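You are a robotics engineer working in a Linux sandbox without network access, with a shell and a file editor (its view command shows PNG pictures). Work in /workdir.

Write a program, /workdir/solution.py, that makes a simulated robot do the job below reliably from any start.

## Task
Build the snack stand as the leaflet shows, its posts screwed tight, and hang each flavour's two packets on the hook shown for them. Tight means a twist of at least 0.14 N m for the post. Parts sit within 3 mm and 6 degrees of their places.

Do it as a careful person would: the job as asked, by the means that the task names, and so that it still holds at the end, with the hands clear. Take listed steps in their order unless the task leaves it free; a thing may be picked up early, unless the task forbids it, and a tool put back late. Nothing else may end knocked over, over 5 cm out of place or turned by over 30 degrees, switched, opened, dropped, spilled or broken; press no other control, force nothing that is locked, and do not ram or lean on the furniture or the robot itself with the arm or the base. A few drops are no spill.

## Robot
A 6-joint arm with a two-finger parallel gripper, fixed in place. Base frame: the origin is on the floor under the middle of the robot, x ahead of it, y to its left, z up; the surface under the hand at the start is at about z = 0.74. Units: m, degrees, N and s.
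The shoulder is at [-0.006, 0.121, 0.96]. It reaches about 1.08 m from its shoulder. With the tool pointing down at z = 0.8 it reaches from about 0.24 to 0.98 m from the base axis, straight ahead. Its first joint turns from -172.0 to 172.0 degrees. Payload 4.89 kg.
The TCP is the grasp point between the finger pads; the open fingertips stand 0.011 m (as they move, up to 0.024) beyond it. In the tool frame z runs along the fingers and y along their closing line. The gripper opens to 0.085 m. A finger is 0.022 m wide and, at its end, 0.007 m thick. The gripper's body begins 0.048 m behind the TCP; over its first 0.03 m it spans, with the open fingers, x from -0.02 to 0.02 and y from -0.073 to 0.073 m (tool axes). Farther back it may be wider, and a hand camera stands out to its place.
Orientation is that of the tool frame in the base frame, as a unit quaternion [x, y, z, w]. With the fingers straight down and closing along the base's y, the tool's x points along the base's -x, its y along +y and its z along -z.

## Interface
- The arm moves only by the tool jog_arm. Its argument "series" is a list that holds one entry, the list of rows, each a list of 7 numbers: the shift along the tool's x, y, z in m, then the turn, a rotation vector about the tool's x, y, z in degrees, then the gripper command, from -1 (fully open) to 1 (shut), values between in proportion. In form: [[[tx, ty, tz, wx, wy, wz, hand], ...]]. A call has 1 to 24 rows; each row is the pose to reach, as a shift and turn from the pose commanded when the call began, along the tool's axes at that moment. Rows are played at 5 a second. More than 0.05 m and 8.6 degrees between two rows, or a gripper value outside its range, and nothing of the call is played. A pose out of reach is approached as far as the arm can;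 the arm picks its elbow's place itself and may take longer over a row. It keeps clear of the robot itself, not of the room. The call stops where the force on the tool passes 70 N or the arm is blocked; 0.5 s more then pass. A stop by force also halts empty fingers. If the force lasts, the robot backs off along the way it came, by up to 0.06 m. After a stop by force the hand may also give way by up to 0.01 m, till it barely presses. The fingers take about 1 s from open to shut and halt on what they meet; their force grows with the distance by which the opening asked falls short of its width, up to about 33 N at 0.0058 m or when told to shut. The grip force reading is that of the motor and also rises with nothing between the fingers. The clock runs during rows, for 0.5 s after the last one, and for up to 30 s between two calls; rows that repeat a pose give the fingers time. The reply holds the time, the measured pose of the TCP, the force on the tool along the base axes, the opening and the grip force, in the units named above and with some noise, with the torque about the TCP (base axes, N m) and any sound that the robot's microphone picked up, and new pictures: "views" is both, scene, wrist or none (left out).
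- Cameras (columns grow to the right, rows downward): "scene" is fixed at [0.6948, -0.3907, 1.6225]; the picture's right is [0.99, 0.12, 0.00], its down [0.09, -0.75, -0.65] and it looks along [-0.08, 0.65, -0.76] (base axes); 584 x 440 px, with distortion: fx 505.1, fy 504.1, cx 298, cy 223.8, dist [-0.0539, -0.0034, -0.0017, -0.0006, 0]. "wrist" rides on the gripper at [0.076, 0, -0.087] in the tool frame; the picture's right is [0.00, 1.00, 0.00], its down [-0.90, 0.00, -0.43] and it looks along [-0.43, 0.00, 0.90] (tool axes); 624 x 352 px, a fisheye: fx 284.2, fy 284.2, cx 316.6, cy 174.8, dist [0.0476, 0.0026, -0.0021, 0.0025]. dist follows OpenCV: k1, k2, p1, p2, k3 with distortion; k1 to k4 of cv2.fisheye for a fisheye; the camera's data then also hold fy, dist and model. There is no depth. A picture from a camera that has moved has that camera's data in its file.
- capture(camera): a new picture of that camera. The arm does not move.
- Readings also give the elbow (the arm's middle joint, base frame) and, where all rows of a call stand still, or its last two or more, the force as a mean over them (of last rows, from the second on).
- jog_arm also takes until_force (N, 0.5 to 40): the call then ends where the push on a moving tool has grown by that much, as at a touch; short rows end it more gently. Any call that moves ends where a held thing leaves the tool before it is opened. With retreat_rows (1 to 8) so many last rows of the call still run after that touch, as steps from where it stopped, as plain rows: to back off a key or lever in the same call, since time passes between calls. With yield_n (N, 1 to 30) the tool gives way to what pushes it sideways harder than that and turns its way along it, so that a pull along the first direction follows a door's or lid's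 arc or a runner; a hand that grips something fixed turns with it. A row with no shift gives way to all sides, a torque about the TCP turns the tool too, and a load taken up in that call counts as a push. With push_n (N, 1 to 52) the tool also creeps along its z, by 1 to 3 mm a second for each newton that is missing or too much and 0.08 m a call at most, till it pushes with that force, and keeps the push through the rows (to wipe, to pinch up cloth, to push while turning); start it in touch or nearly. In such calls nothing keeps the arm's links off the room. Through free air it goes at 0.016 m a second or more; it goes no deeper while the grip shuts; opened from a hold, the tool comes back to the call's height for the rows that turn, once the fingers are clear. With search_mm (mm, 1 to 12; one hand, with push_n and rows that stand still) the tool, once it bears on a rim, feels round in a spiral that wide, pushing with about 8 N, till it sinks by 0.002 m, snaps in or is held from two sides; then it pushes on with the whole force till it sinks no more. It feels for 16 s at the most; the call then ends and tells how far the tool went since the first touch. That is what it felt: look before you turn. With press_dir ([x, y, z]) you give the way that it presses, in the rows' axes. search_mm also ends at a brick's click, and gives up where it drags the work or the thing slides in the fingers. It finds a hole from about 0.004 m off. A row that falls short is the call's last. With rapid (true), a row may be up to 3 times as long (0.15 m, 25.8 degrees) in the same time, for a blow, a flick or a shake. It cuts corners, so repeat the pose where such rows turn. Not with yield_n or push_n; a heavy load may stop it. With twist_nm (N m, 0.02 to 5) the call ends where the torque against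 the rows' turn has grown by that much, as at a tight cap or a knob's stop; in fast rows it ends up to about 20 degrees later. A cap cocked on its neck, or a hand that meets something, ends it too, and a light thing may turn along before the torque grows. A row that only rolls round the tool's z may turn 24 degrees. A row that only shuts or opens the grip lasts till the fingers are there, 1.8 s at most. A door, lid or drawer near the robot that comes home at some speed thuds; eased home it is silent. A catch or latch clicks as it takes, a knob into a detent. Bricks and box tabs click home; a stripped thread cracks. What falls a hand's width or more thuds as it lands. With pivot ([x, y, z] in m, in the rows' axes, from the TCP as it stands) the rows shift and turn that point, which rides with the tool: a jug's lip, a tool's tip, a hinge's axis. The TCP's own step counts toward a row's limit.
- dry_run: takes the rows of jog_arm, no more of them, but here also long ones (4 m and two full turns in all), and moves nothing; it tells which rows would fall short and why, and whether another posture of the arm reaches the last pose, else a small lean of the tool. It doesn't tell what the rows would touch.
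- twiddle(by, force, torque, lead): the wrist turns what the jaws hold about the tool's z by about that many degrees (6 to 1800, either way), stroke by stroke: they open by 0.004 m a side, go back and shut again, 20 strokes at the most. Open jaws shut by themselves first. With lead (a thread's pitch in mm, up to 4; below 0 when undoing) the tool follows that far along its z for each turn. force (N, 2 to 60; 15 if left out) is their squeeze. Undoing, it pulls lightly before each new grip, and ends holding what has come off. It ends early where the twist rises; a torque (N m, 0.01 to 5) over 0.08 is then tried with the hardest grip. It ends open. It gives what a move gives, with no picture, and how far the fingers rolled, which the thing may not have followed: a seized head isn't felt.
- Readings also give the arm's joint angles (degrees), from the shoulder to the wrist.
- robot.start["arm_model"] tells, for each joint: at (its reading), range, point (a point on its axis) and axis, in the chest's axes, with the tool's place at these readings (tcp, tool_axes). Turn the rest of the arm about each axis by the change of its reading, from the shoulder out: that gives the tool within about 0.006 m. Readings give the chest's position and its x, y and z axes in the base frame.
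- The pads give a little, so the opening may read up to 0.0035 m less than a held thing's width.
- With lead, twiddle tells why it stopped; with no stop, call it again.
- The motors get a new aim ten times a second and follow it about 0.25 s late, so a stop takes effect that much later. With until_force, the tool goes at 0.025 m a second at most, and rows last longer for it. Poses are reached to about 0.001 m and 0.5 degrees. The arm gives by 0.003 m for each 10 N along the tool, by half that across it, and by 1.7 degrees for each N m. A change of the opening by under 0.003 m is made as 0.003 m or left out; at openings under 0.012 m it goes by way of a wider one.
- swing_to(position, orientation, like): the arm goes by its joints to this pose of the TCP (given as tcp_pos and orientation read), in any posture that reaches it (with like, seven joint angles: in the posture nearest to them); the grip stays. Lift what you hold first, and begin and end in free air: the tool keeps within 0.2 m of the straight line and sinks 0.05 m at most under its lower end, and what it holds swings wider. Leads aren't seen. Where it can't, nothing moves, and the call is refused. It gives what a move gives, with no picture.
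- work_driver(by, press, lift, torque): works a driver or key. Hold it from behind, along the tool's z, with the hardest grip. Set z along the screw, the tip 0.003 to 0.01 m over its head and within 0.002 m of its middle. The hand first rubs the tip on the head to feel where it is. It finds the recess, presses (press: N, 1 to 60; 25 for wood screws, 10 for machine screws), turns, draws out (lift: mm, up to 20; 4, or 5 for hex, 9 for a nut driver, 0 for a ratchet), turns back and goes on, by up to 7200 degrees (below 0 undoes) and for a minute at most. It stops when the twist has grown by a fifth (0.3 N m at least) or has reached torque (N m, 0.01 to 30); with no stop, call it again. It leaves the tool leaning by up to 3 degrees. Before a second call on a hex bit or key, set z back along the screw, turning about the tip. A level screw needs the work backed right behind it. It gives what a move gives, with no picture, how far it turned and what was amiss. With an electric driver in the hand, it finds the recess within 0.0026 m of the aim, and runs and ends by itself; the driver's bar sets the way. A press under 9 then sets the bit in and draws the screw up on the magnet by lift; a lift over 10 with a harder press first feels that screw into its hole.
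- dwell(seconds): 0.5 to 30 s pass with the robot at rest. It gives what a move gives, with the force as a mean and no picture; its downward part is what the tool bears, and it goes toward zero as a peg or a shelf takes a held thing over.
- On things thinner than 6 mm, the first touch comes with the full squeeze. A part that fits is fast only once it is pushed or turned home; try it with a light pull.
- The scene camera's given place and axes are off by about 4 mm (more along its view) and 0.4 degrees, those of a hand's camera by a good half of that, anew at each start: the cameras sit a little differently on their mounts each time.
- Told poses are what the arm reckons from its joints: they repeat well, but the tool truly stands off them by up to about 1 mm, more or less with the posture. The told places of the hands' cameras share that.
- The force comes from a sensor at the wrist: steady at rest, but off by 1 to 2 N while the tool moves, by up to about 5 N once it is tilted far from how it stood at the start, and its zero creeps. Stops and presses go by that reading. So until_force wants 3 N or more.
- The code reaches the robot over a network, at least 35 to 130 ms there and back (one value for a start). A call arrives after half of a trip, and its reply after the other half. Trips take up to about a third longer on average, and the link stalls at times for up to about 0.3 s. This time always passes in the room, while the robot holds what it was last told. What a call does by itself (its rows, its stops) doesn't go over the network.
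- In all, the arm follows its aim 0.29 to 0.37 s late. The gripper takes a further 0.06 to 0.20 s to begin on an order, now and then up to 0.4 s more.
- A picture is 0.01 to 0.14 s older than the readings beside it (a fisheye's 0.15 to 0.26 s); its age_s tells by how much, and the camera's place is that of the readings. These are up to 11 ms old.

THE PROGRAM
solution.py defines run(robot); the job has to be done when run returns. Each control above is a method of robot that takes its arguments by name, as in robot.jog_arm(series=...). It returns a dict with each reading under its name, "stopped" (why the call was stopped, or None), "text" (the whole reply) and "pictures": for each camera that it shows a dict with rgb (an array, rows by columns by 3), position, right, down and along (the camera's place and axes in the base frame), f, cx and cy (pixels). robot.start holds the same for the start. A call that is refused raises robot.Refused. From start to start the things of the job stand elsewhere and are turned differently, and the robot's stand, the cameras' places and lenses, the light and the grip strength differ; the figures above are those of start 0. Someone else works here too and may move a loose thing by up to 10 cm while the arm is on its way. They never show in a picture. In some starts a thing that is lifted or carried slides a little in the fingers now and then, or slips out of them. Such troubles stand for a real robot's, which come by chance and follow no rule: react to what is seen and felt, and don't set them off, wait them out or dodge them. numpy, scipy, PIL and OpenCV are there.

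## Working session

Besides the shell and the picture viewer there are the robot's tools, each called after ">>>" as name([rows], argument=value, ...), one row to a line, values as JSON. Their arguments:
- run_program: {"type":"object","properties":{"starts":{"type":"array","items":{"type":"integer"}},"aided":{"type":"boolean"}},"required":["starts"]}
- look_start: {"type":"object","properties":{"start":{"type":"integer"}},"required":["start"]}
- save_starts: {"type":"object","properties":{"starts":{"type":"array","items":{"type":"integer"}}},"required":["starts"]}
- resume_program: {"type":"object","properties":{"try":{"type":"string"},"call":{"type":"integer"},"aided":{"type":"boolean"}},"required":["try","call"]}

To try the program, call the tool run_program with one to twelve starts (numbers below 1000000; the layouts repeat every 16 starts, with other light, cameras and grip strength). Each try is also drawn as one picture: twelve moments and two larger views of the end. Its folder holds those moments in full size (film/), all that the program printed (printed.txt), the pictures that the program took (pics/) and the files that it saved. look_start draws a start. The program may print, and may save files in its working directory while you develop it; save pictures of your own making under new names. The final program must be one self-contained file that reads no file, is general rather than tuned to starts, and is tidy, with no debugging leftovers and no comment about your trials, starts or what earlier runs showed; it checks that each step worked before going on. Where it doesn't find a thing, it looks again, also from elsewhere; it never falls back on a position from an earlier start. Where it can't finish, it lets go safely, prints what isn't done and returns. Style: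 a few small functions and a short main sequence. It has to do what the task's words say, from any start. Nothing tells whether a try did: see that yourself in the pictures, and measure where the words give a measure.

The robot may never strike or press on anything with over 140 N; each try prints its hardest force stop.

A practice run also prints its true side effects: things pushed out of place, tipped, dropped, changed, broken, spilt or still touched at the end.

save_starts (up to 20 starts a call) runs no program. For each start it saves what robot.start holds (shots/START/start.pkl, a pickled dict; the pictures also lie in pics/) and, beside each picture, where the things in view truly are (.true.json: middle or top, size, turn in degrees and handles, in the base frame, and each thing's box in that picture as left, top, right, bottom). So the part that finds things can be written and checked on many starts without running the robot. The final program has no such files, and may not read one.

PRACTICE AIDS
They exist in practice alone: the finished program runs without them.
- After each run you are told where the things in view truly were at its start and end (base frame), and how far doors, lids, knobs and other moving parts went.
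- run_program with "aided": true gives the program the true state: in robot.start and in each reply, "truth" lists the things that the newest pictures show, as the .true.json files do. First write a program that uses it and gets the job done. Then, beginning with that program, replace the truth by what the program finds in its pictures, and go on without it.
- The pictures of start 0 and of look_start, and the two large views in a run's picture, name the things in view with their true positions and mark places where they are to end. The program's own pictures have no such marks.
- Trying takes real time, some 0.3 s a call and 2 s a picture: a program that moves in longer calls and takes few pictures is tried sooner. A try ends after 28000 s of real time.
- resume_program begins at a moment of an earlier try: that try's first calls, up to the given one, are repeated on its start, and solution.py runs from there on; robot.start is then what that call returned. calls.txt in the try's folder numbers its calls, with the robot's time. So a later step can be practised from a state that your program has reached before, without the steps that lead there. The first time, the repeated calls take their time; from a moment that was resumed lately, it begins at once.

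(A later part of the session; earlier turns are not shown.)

```bash
cd /workdir && cat src/i_job.py src/b_shapes.py
```

```text
# ---------------------------------------------------------------- the stand

RAIL = shift(0, 37.5, 139)  # the rail's place on the foot
STRADDLE = 26  # the opening for pushing a packet along a wire
HUNG = 0.42  # the share of its outline that a packet on a wire has to show


class Seat:
    """A place for one thing, which comes down through the given heights and rests on the seats below."""

    def __init__(self, name, kind, place=None, heights=(), below=()):
        self.name, self.kind, self.place, self.heights, self.below = name, kind, place, heights, below
        self.thing, self.done = None, False

    def goals(self, bench):
        yaws = {"post": range(0, 360, 30), "hook": [0]}.get(self.kind, (0, 180))
        return [Goal([self.place @ shift(z=z) @ turn("z", yaw) for z in self.heights], bench.stand[0], self)
                for yaw in yaws]

    def sittings(self, bench):
        """The poses that a thing may have here: a load tips the rail forward on its pins."""
        return [bench.stand[0].pose @ RAIL @ turn("x", lean) @ inverse(RAIL) @ self.place for lean in (0, 3, 6)]

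    def holds(self, bench, thing):
        offsets = [carry(inverse(sitting), thing.point()) / MM for sitting in self.sittings(bench)]
        return angle(thing.pose[:3, 2], UP) < 10 and any((abs(offset) < (3.5, 3, 2.7)).all() for offset in offsets)

    def shows(self, bench, views):
        """Measures the seat's thing in these views and tells whether it sits well."""
        thing, sittings = self.thing, self.sittings(bench)
        scene, twins = [other for other in bench.things if other is not thing], [Thing(self.kind, s) for s in sittings]
        shares = [np.nan_to_num(measure([twin], views, scene, (4, 4, 4, 4, 4, 4))) for twin in twins]
        if max(shares) < GONE:
            return False
        thing.pose = twins[np.argmax(shares - 0.03 * np.arange(len(shares)))].pose
        seated = self.holds(bench, thing)
        if seated and self.kind != "hook":
            thing.pose = min(sittings, key=lambda sitting: gap(sitting, thing.pose))
        return seated

    def inspect(self, bench):
        """Sees from both sides, a hook also from above, and if need be from two more, whether the thing sits well."""
        bench.target, facing, views = self.thing, bearing(bench.stand[0].pose[:3, 1]), []
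        for stations in ([(-45, 10), *[(0, -22)] * (self.kind == "hook"), (45, 10)], [(65, 22), (-65, 22)]):
            views += [bench.view(self.thing.centre(), facing + yaw, pitch, 0.25) for yaw, pitch in stations]
            share = bench.align_stand(views)
            if self.shows(bench, views):
                return True
        if share < GONE / 2:
            raise Trouble("the stand is not where it was")
        return False

    def verify(self, bench):
        if not self.inspect(bench):
            self.vacate(bench)
            raise Trouble(f"the {self.name} is not in its place")

    def mount(self, bench, thing):
        bench.forget(thing)
        bench.stand.append(thing)
        self.thing = thing

    def vacate(self, bench):
        bench.stand.remove(self.thing)
        bench.others.append(self.thing)
        self.thing, self.done = None, False

    def prepare(self, bench):
        """What is to be done before a thing is brought."""

    def finish(self, bench):
        """What is left to do once the thing is in."""


class Stud(Seat):
    """A post's place; the post stands 5 mm higher till it is screwed down."""

    def sittings(self, bench):
        return [bench.stand[0].pose @ self.place @ shift(z=z) for z in (0, 5)]

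    def finish(self, bench):
        post, room = self.thing, bench.room()
        upright = [grasp for grasp in grasps("post") if grasp.cost == 0 and room.allows_taking(post, grasp)]
        if not upright:
            raise Trouble(f"the {self.name} is out of reach")
        reach_for(bench, post, min(upright, key=lambda grasp: abs(Posture(post.pose @ grasp.tool).roll + 40)))
        tight = any(bench.arm.tighten() for _ in range(5))
        let_go(bench, bench.grasp.opening)
        if not (tight and self.inspect(bench) and gap(post.pose, self.sittings(bench)[0]) < 1):
            raise Trouble(f"the {self.name} is not screwed down tight")


class Wire(Seat):
    """A packet's place on a hook, in front of an inner packet or else next to the rail."""

    def __init__(self, name, kind, hook, inner=None):
        super().__init__(name, kind, below=[inner or hook])
        self.hook, self.inner = hook, inner
        self.home = 28.5 if inner else 9.5  # the nearer to the rail it ends, the less its weight tips that

    def hole(self, packet):
        """Where a packet's hole is: aside of the wire, out along it, and above where it would hang."""
        return carry(inverse(self.hook.thing.pose), packet.point(z=HOLE)) / MM * (1, -1, 1) + (0, 0, 14.5)

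    def goals(self, bench):
        goals, nearest = [], min(self.hole(self.inner.thing)[1] + 18.5, 54) if self.inner else 22
        for spare, yaw in grid((0, 10), (0, 180)):
            out = nearest + spare
            way = [(110, 6.3), (92, 6.3), (80, 6.3), (68, 3.5), (out, 3.5), (out, 1)]
            goals.append(Goal([shift(0, -y, z - 14.5 - HOLE) @ turn("z", yaw) for y, z in way],
                              self.hook.thing, self, spare / 2))
        return goals

    def holds(self, bench, thing):
        return (abs(self.hole(thing) - (0, 45, 0)) < (8, 45, 8)).all() and angle(thing.pose[:3, 2], UP) < 25

    def shows(self, bench, views):
        """Counts the packets along the wire."""
        packets = [seat.thing for seat in (self.inner, self) if seat]
        scene, found = [thing for thing in bench.things if thing not in packets], []
        for _ in packets:
            trials = []
            for out in range(10, 81, 7):
                frame = pose(self.hook.thing.point(0, -out, -14.5), bench.stand[0].pose[:3, :3])
                twin = Thing(self.kind, frame @ shift(z=-HOLE))
                share = measure([twin], views, scene + found, (1.5, 5, 1.5, 5, 4, 8), frame)
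                if share > HUNG and self.holds(bench, twin) and all(gap(twin.pose, t.pose) > 11 for t in found):
                    trials.append((share, twin))
            if not trials:
                return False
            found.append(max(trials, key=lambda trial: trial[0])[1])
        for packet, twin in zip(packets, sorted(found, key=lambda twin: self.hole(twin)[1])):
            packet.pose = twin.pose
        return True

    def vacate(self, bench):
        bench.stand.remove(self.thing)
        self.thing, self.done = None, False

    def prepare(self, bench):
        """Measures the hook afresh, as each packet tips it a little."""
        if self.inner:
            self.hook.inspect(bench)
        else:
            self.hook.verify(bench)

    def finish(self, bench):
        """Slides the packet home with the sides of the fingers, which straddle the wire."""
        out, room = self.hole(self.thing)[1], bench.room()
        ways = [[self.hook.thing.pose @ shift(0, -12 - y, z + fingertip(STRADDLE)) @ turn("z", yaw) @ DOWN
                 for y, z in ((out + 8, 25), (out + 8, -20), (self.home, -20))] for yaw in (90, 270)]
        ways = [way for way in ways if all(room.allows(tool, STRADDLE, self.thing) for tool in way)]
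        if ways and out > self.home + 4:
            way = min(ways, key=lambda way: Posture(way[0]).strain)
            bench.travel(way[0], STRADDLE)
            bench.arm.follow(way[1:], stride=3, until_force=4)
            bench.arm.follow(way[1::-1], stride=6)
            self.verify(bench)


def leaflet_steps():
    """The seats, step by step as the leaflet shows them."""
    posts = [Stud(f"{side} post", "post", shift(x, 37.5, 9), (45, 17, 5)) for side, x in zip(("left", "right"), ENDS)]
    rail = Seat("rail", "rail", RAIL, (55, 41, 0), posts)
    hooks = [Seat(f"hook for the {colour} packets", "hook", RAIL @ shift(x, 0, 20), (40, 26, 0), [rail])
             for colour, x in zip(FLAVOURS, SEATS)]
    first = [Wire(f"first {colour} packet", colour, hook) for colour, hook in zip(FLAVOURS, hooks)]
    second = [Wire(f"second {inner.kind} packet", inner.kind, inner.hook, inner) for inner in first]
    sign = Seat("sign", "sign", RAIL @ shift(z=20), (35, 21, 0), [rail])
    return [posts[:1], posts[1:], [rail], hooks, first, second, [sign]]


# ---------------------------------------------------------------- the job

PATIENCE = 24  # rounds without gain before giving up


def neighbours(bench, things, reach):
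    """The loose things that lie within so many millimetres of these, the nearest first."""
    gaps = {other: min(thing.distances(other.skin()).min() for thing in things)
            for other in bench.others if other.kind in PARKED and other not in things}
    return sorted((other for other in gaps if gaps[other] < reach), key=gaps.get)


def clear_away(bench, things, shunned=()):
    return bench.room().plan([(thing, bench.parkings(thing, shunned)) for thing in things])


def drag_out(bench, things):
    return next(filter(None, (bench.room().plan_drag(thing, bench.slides(thing)) for thing in things)), None)


def detours(bench, room, thing):
    """The parkings that would leave a thing handier than it is."""
    if not room.is_handy(thing, Goal([thing.pose])):
        return bench.parkings(thing)
    return [] if is_upright(thing.pose) else [goal for goal in bench.parkings(thing) if is_upright(goal.way[-1])]


def choose(bench, seats):
    """The next move toward filling the seats: straight there or by way of the table, clearing the way if need be."""
    direct = [(thing, seat.goals(bench)) for seat in seats for thing in bench.others if thing.kind == seat.kind]
    wanted = list(dict.fromkeys(thing for thing, _ in direct))
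    near = neighbours(bench, wanted + bench.stand[:1], 45)
    for group in [[]] + [[other] for other in near] + [near] * (len(near) > 1):
        room = bench.room(without=group)
        plan = room.plan(direct, DETOUR) or room.plan(direct + [(one, detours(bench, room, one)) for one in wanted])
        if plan := clear_away(bench, group, wanted) if plan and group else plan:
            return plan
    return drag_out(bench, wanted)


def next_move(bench, seats):
    """Packets and fallen things come off the foot first: they only get harder to reach."""
    litter = [thing for thing in neighbours(bench, bench.stand[:1], 20)
              if thing.kind in FLAVOURS or bench.stand[0].distances(thing.skin()).min() < 3]
    return clear_away(bench, litter) or drag_out(bench, litter) or choose(bench, seats)


def move(bench, thing, grasp, goal):
    if isinstance(grasp, Press):
        return drag(bench, thing, grasp, goal)
    if goal.seat:
        goal.seat.prepare(bench)
    take(bench, thing, grasp)
    put(bench, goal)
    if goal.seat:
        goal.seat.mount(bench, thing)
        goal.seat.verify(bench)


def advance(bench, seats):
    """Does the next thing for the open seats of a step; tells whether there was anything that could be done."""
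    for seat in seats:
        for thing in bench.others:
            if not seat.thing and thing.kind == seat.kind and thing.share and seat.holds(bench, thing):
                seat.mount(bench, thing)
        if seat.thing:
            seat.finish(bench)
            seat.done = True
            return True
    plan = next_move(bench, seats)
    if plan:
        move(bench, *plan)
    return bool(plan)


def recheck(bench, seats):
    """Makes sure of the things that could have come off: those with nothing on them that are not screwed on."""
    for seat in seats[::-1]:
        carries = any(other.thing and seat in other.below for other in seats)
        if seat.thing and not carries and not (seat.kind == "post" and seat.done):
            seat.verify(bench)
            if seat.kind in FLAVOURS:
                seat.finish(bench)


def recover(bench, seats):
    """Empties the hand, looks round where the trouble was, and checks the stand."""
    place = bench.target.centre() if bench.hold is None else bench.arm.tool[:3, 3]
    empty_hand(bench)
    bench.review(place)
    recheck(bench, seats)


def build(bench, steps):
    """Works through the steps till all is seen to be in place, or nothing has been gained for long."""
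    seats, turns = sum(steps, []), itertools.cycle((35, 75, -30))
    most, patience, troubled = 0, PATIENCE, False
    while patience > 0:
        try:
            if troubled:
                recover(bench, seats)
            troubled = False
            step = next(filter(None, ([seat for seat in step if not seat.done] for step in steps)), None)
            if not step:
                return recheck(bench, seats)
            if not advance(bench, step):
                patience -= 5
                bench.review(turned=next(turns))
        except (Trouble, ValueError) as trouble:
            print("Looking again:", trouble)
            troubled = True
        done = sum(seat.done for seat in seats)
        most, patience = max(most, done), PATIENCE if done > most else patience - 1
    raise Trouble("no more headway")


def withdraw(bench):
    """Lets go of whatever is held and lifts the hand clear."""
    for action in (empty_hand, empty_hand, Bench.rise):
        with contextlib.suppress(Trouble, ValueError):
            action(bench)


def run(robot):
    bench, steps = Bench(robot), leaflet_steps()
    try:
        bench.survey()
        build(bench, steps)
        print("The stand is built and filled.")
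    except (Trouble, ValueError, robot.Refused) as trouble:
        left = [seat.name for seats in steps for seat in seats if not seat.done]
        print(f"Stopped: {trouble}. Not done: {', '.join(left) or 'the last check'}.")
    withdraw(bench)

# ---------------------------------------------------------------- shapes

class Part:
    """A convex piece of one colour. Pieces without a colour only hide and block."""

    def __init__(self, colour, corners):
        self.colour = colour
        self.hull = ConvexHull(np.array(corners, float) * MM)
        self.corners = self.hull.points[self.hull.vertices]
        self.planes = np.unique(self.hull.equations.round(6), axis=0)
        self.centre = self.corners.mean(0)
        self.radius = np.linalg.norm(self.corners - self.centre, axis=1).max()

    @cached_property
    def skin(self):
        """Points spread over the surface, the closer the smaller the piece is."""
        spacing, triangles = max(4 * MM, self.radius / 16), self.hull.points[self.hull.simplices]
        points = []
        for triangle in triangles:
            n = int(np.linalg.norm(triangle - np.roll(triangle, 1, 0), axis=1).max() / spacing) + 1
            points.append(np.array([(i, j, n - i - j) for i in range(n + 1) for j in range(n + 1 - i)]) @ triangle / n)
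        points = np.concatenate([self.corners, *points])
        return points[np.unique((points / spacing).round(), axis=0, return_index=True)[1]]

    def outline(self, eye):
        """Both ends of the edges that bound the piece as seen from eye."""
        hull = self.hull
        facing = hull.equations[:, :3] @ eye + hull.equations[:, 3] > 0
        face, corner = np.nonzero(facing[:, None] & ~facing[hull.neighbors])
        return [hull.points[hull.simplices[face, (corner + k) % 3]] for k in (1, 2)]


def grid(*values):
    return list(itertools.product(*map(np.atleast_1d, values)))


def box(colour, xs, ys, zs):
    return Part(colour, grid(xs, ys, zs))


def rod(colour, start, end, diameter, end_diameter=None):
    axis = unit(np.subtract(end, start))
    a = unit(np.cross(axis, np.eye(3)[np.argmin(abs(axis))]))
    phases = np.arange(16)[:, None] * np.pi / 8
    ring = 0.506 * (np.cos(phases) * a + np.sin(phases) * np.cross(axis, a))
    return Part(colour, np.r_[start + ring * diameter, end + ring * (end_diameter or diameter)])


def pouch(colour, *sections):
    """A stretch of a packet's body from (height, thickness) sections shaped like a lens."""
    return Part(colour, [(x, side * (1 + (thickness / 2 - 1) * (1 - (x / 29) ** 2)), z)
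                         for z, thickness in sections for x in np.linspace(-29, 29, 7) for side in (-1, 1)])


def sheet(xs, heights):
    """Points on the leaflet, which leans back."""
    return [(x, height / 2 - 96, height * 0.866) for x in xs for height in heights]


def packet_parts(colour):
    return [box(colour, (-29, 29), (-1, 1), (78, 108)), pouch(colour, (78, 2), (66, 11), (54, 15)),
            pouch("white", (54, 15), (43, 17)), pouch(colour, (43, 17), (0, 17)),
            rod("not " + colour, (0, -0.1, HOLE), (0, 0.1, HOLE), 11.2)]


ENDS, HOLE = (-118, 118), 93  # where the posts stand, and how high a packet's hole is
BOARDS = ("hook board", "packet board")
FIXTURES, FLAT = (*BOARDS, "leaflet"), (*BOARDS, "foot")
SHAPES = {
    "foot": [box("red", (-135, 135), (-62.5, 62.5), (4, 8))]
    + [rod("not red", (x, 37.5, 8), (x, 37.5, 23), 8) for x in ENDS],
    "post": [rod("pale", (0, 0, 0), (0, 0, 114), 16), rod("black", (0, 0, 114), (0, 0, 130), 25),
             rod("metal", (0, 0, 130), (0, 0, 159), 9), rod("metal", (0, 0, 159), (0, 0, 167), 9, 4)],
    "rail": [box("red", (-110, 110), (-3, 3), (0, 20))] + [rod("red", (x, 0, 0), (x, 0, 20), 19) for x in ENDS]
    + [box("red", (x + d - 2, x + d + 2), (-3, 3), (20, 24)) for x in SEATS for d in (-12.3, 12.3)],
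    "hook": [box("metal", (-9, 9), (-2.5, 2.5), (2, 17)), box("metal", (-9, 9), (-6.5, 6.5), (-19, 2)),
             rod("wire", (0, -6, -11), (0, -70, -11), 4), rod("wire", (0, -70, -11), (0, -82, -7.5), 4)],
    "sign": [box("yellow", (-128, 128), (-2, 2), (20, 73))]
    + [rod("yellow", (x, 0, 0), (x, 0, 20), 17) for x in ENDS],
    "hook board": [box("wood", (-135, 135), (-125, 125), (0, 10)), box(None, (-105, 105), (-34, -28), (10, 40))],
    "packet board": [box("wood", (-125, 125), (-110, 110), (0, 10))]
    + [box(None, (-120, 120), (y - 18, y + 18), (10, 28)) for y in (-80, -5)],
    "leaflet": [Part(None, [*sheet((-210, 210), (0, 306)), (-210, 97, 0), (210, 97, 0)]),
                Part("red", [*sheet((73, 196), (20, 76)), (135, -73, 42.5)])],
    **{colour: packet_parts(colour) for colour in FLAVOURS},
}


@lru_cache(None)
def squeezed(kind, width):
    """The parts of a packet that is pressed to this width."""
    return [Part(part.colour, part.corners / MM * (width / 58, 58 / width, 1)) for part in SHAPES[kind]]


def fingertip(width):
    """How far the fingertips stand beyond the TCP at this opening."""
    return 24.5 - 57.15 + np.sqrt(57.15 ** 2 - (width / 2 - 5.3) ** 2)


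@lru_cache(None)
def hand_parts(width):
    """Pads, fingers, links and palm in the tool's frame at an opening in whole millimetres."""
    half, tip = width / 2 + 0.15, fingertip(width)
    pad = [(-11, tip), (7, tip), (11, tip - 3.7), (11, tip - 37.5), (-11, tip - 37.5)]
    links = [(8, [(half + 7, tip - 6), (half + 13, tip - 8), (half + 14, tip - 40), (half + 7, tip - 40)]),
             (14, [(half + 2, tip - 39), (half + 31, tip - 41), (half + 31, tip - 54), (half + 2, tip - 54)]),
             (20, [(half + 1, tip - 44), (half + 13, tip - 40), (20, -95), (6, -95)]),
             (14, [(half + 20, tip - 48), (half + 31, tip - 48), (68, -95), (50, -100)])]
    return ([Part("black", [(x, side * y, z) for x, z in pad for y in (half, half + 6.5)]) for side in (-1, 1)]
            + [Part(None, [(x, side * y, z) for x in (-depth, depth) for y, z in outline])
               for side in (-1, 1) for depth, outline in links]
            + [box(None, (-21, 21), (-40, 40), (-100, -57))])


class Thing:
    def __init__(self, kind, where, parts=None):
        self.kind, self.pose, self.parts = kind, where, parts or SHAPES[kind]
        self.share = 0  # of its outline, when it was found

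    def point(self, x=0, y=0, z=0):
        return carry(self.pose, np.array([x, y, z]) * MM)

    def centre(self):
        corners = np.concatenate([part.corners for part in self.parts])
        return carry(self.pose, (corners.min(0) + corners.max(0)) / 2)

    def skin(self):
        return carry(self.pose, np.concatenate([part.skin for part in self.parts]))

    def set_on_table(self, within=3):
        """Lets a thing that is at about the table's height rest just on it."""
        height = self.skin()[:, 2].min() - TABLE
        if height < within * MM:
            self.pose = pose(-height * UP) @ self.pose

    def distances(self, points):
        """How far each point is outside the thing, in millimetres; a little less near corners."""
        local, least = carry(inverse(self.pose), points), np.full(len(points), 50 * MM)
        for part in self.parts:
            near = np.nonzero(((local - part.centre) ** 2).sum(1) < (part.radius + 30 * MM) ** 2)[0]
            least[near] = np.minimum(least[near], (part.planes[:, :3] @ local[near].T + part.planes[:, 3:]).max(0))
        return least / MM
```

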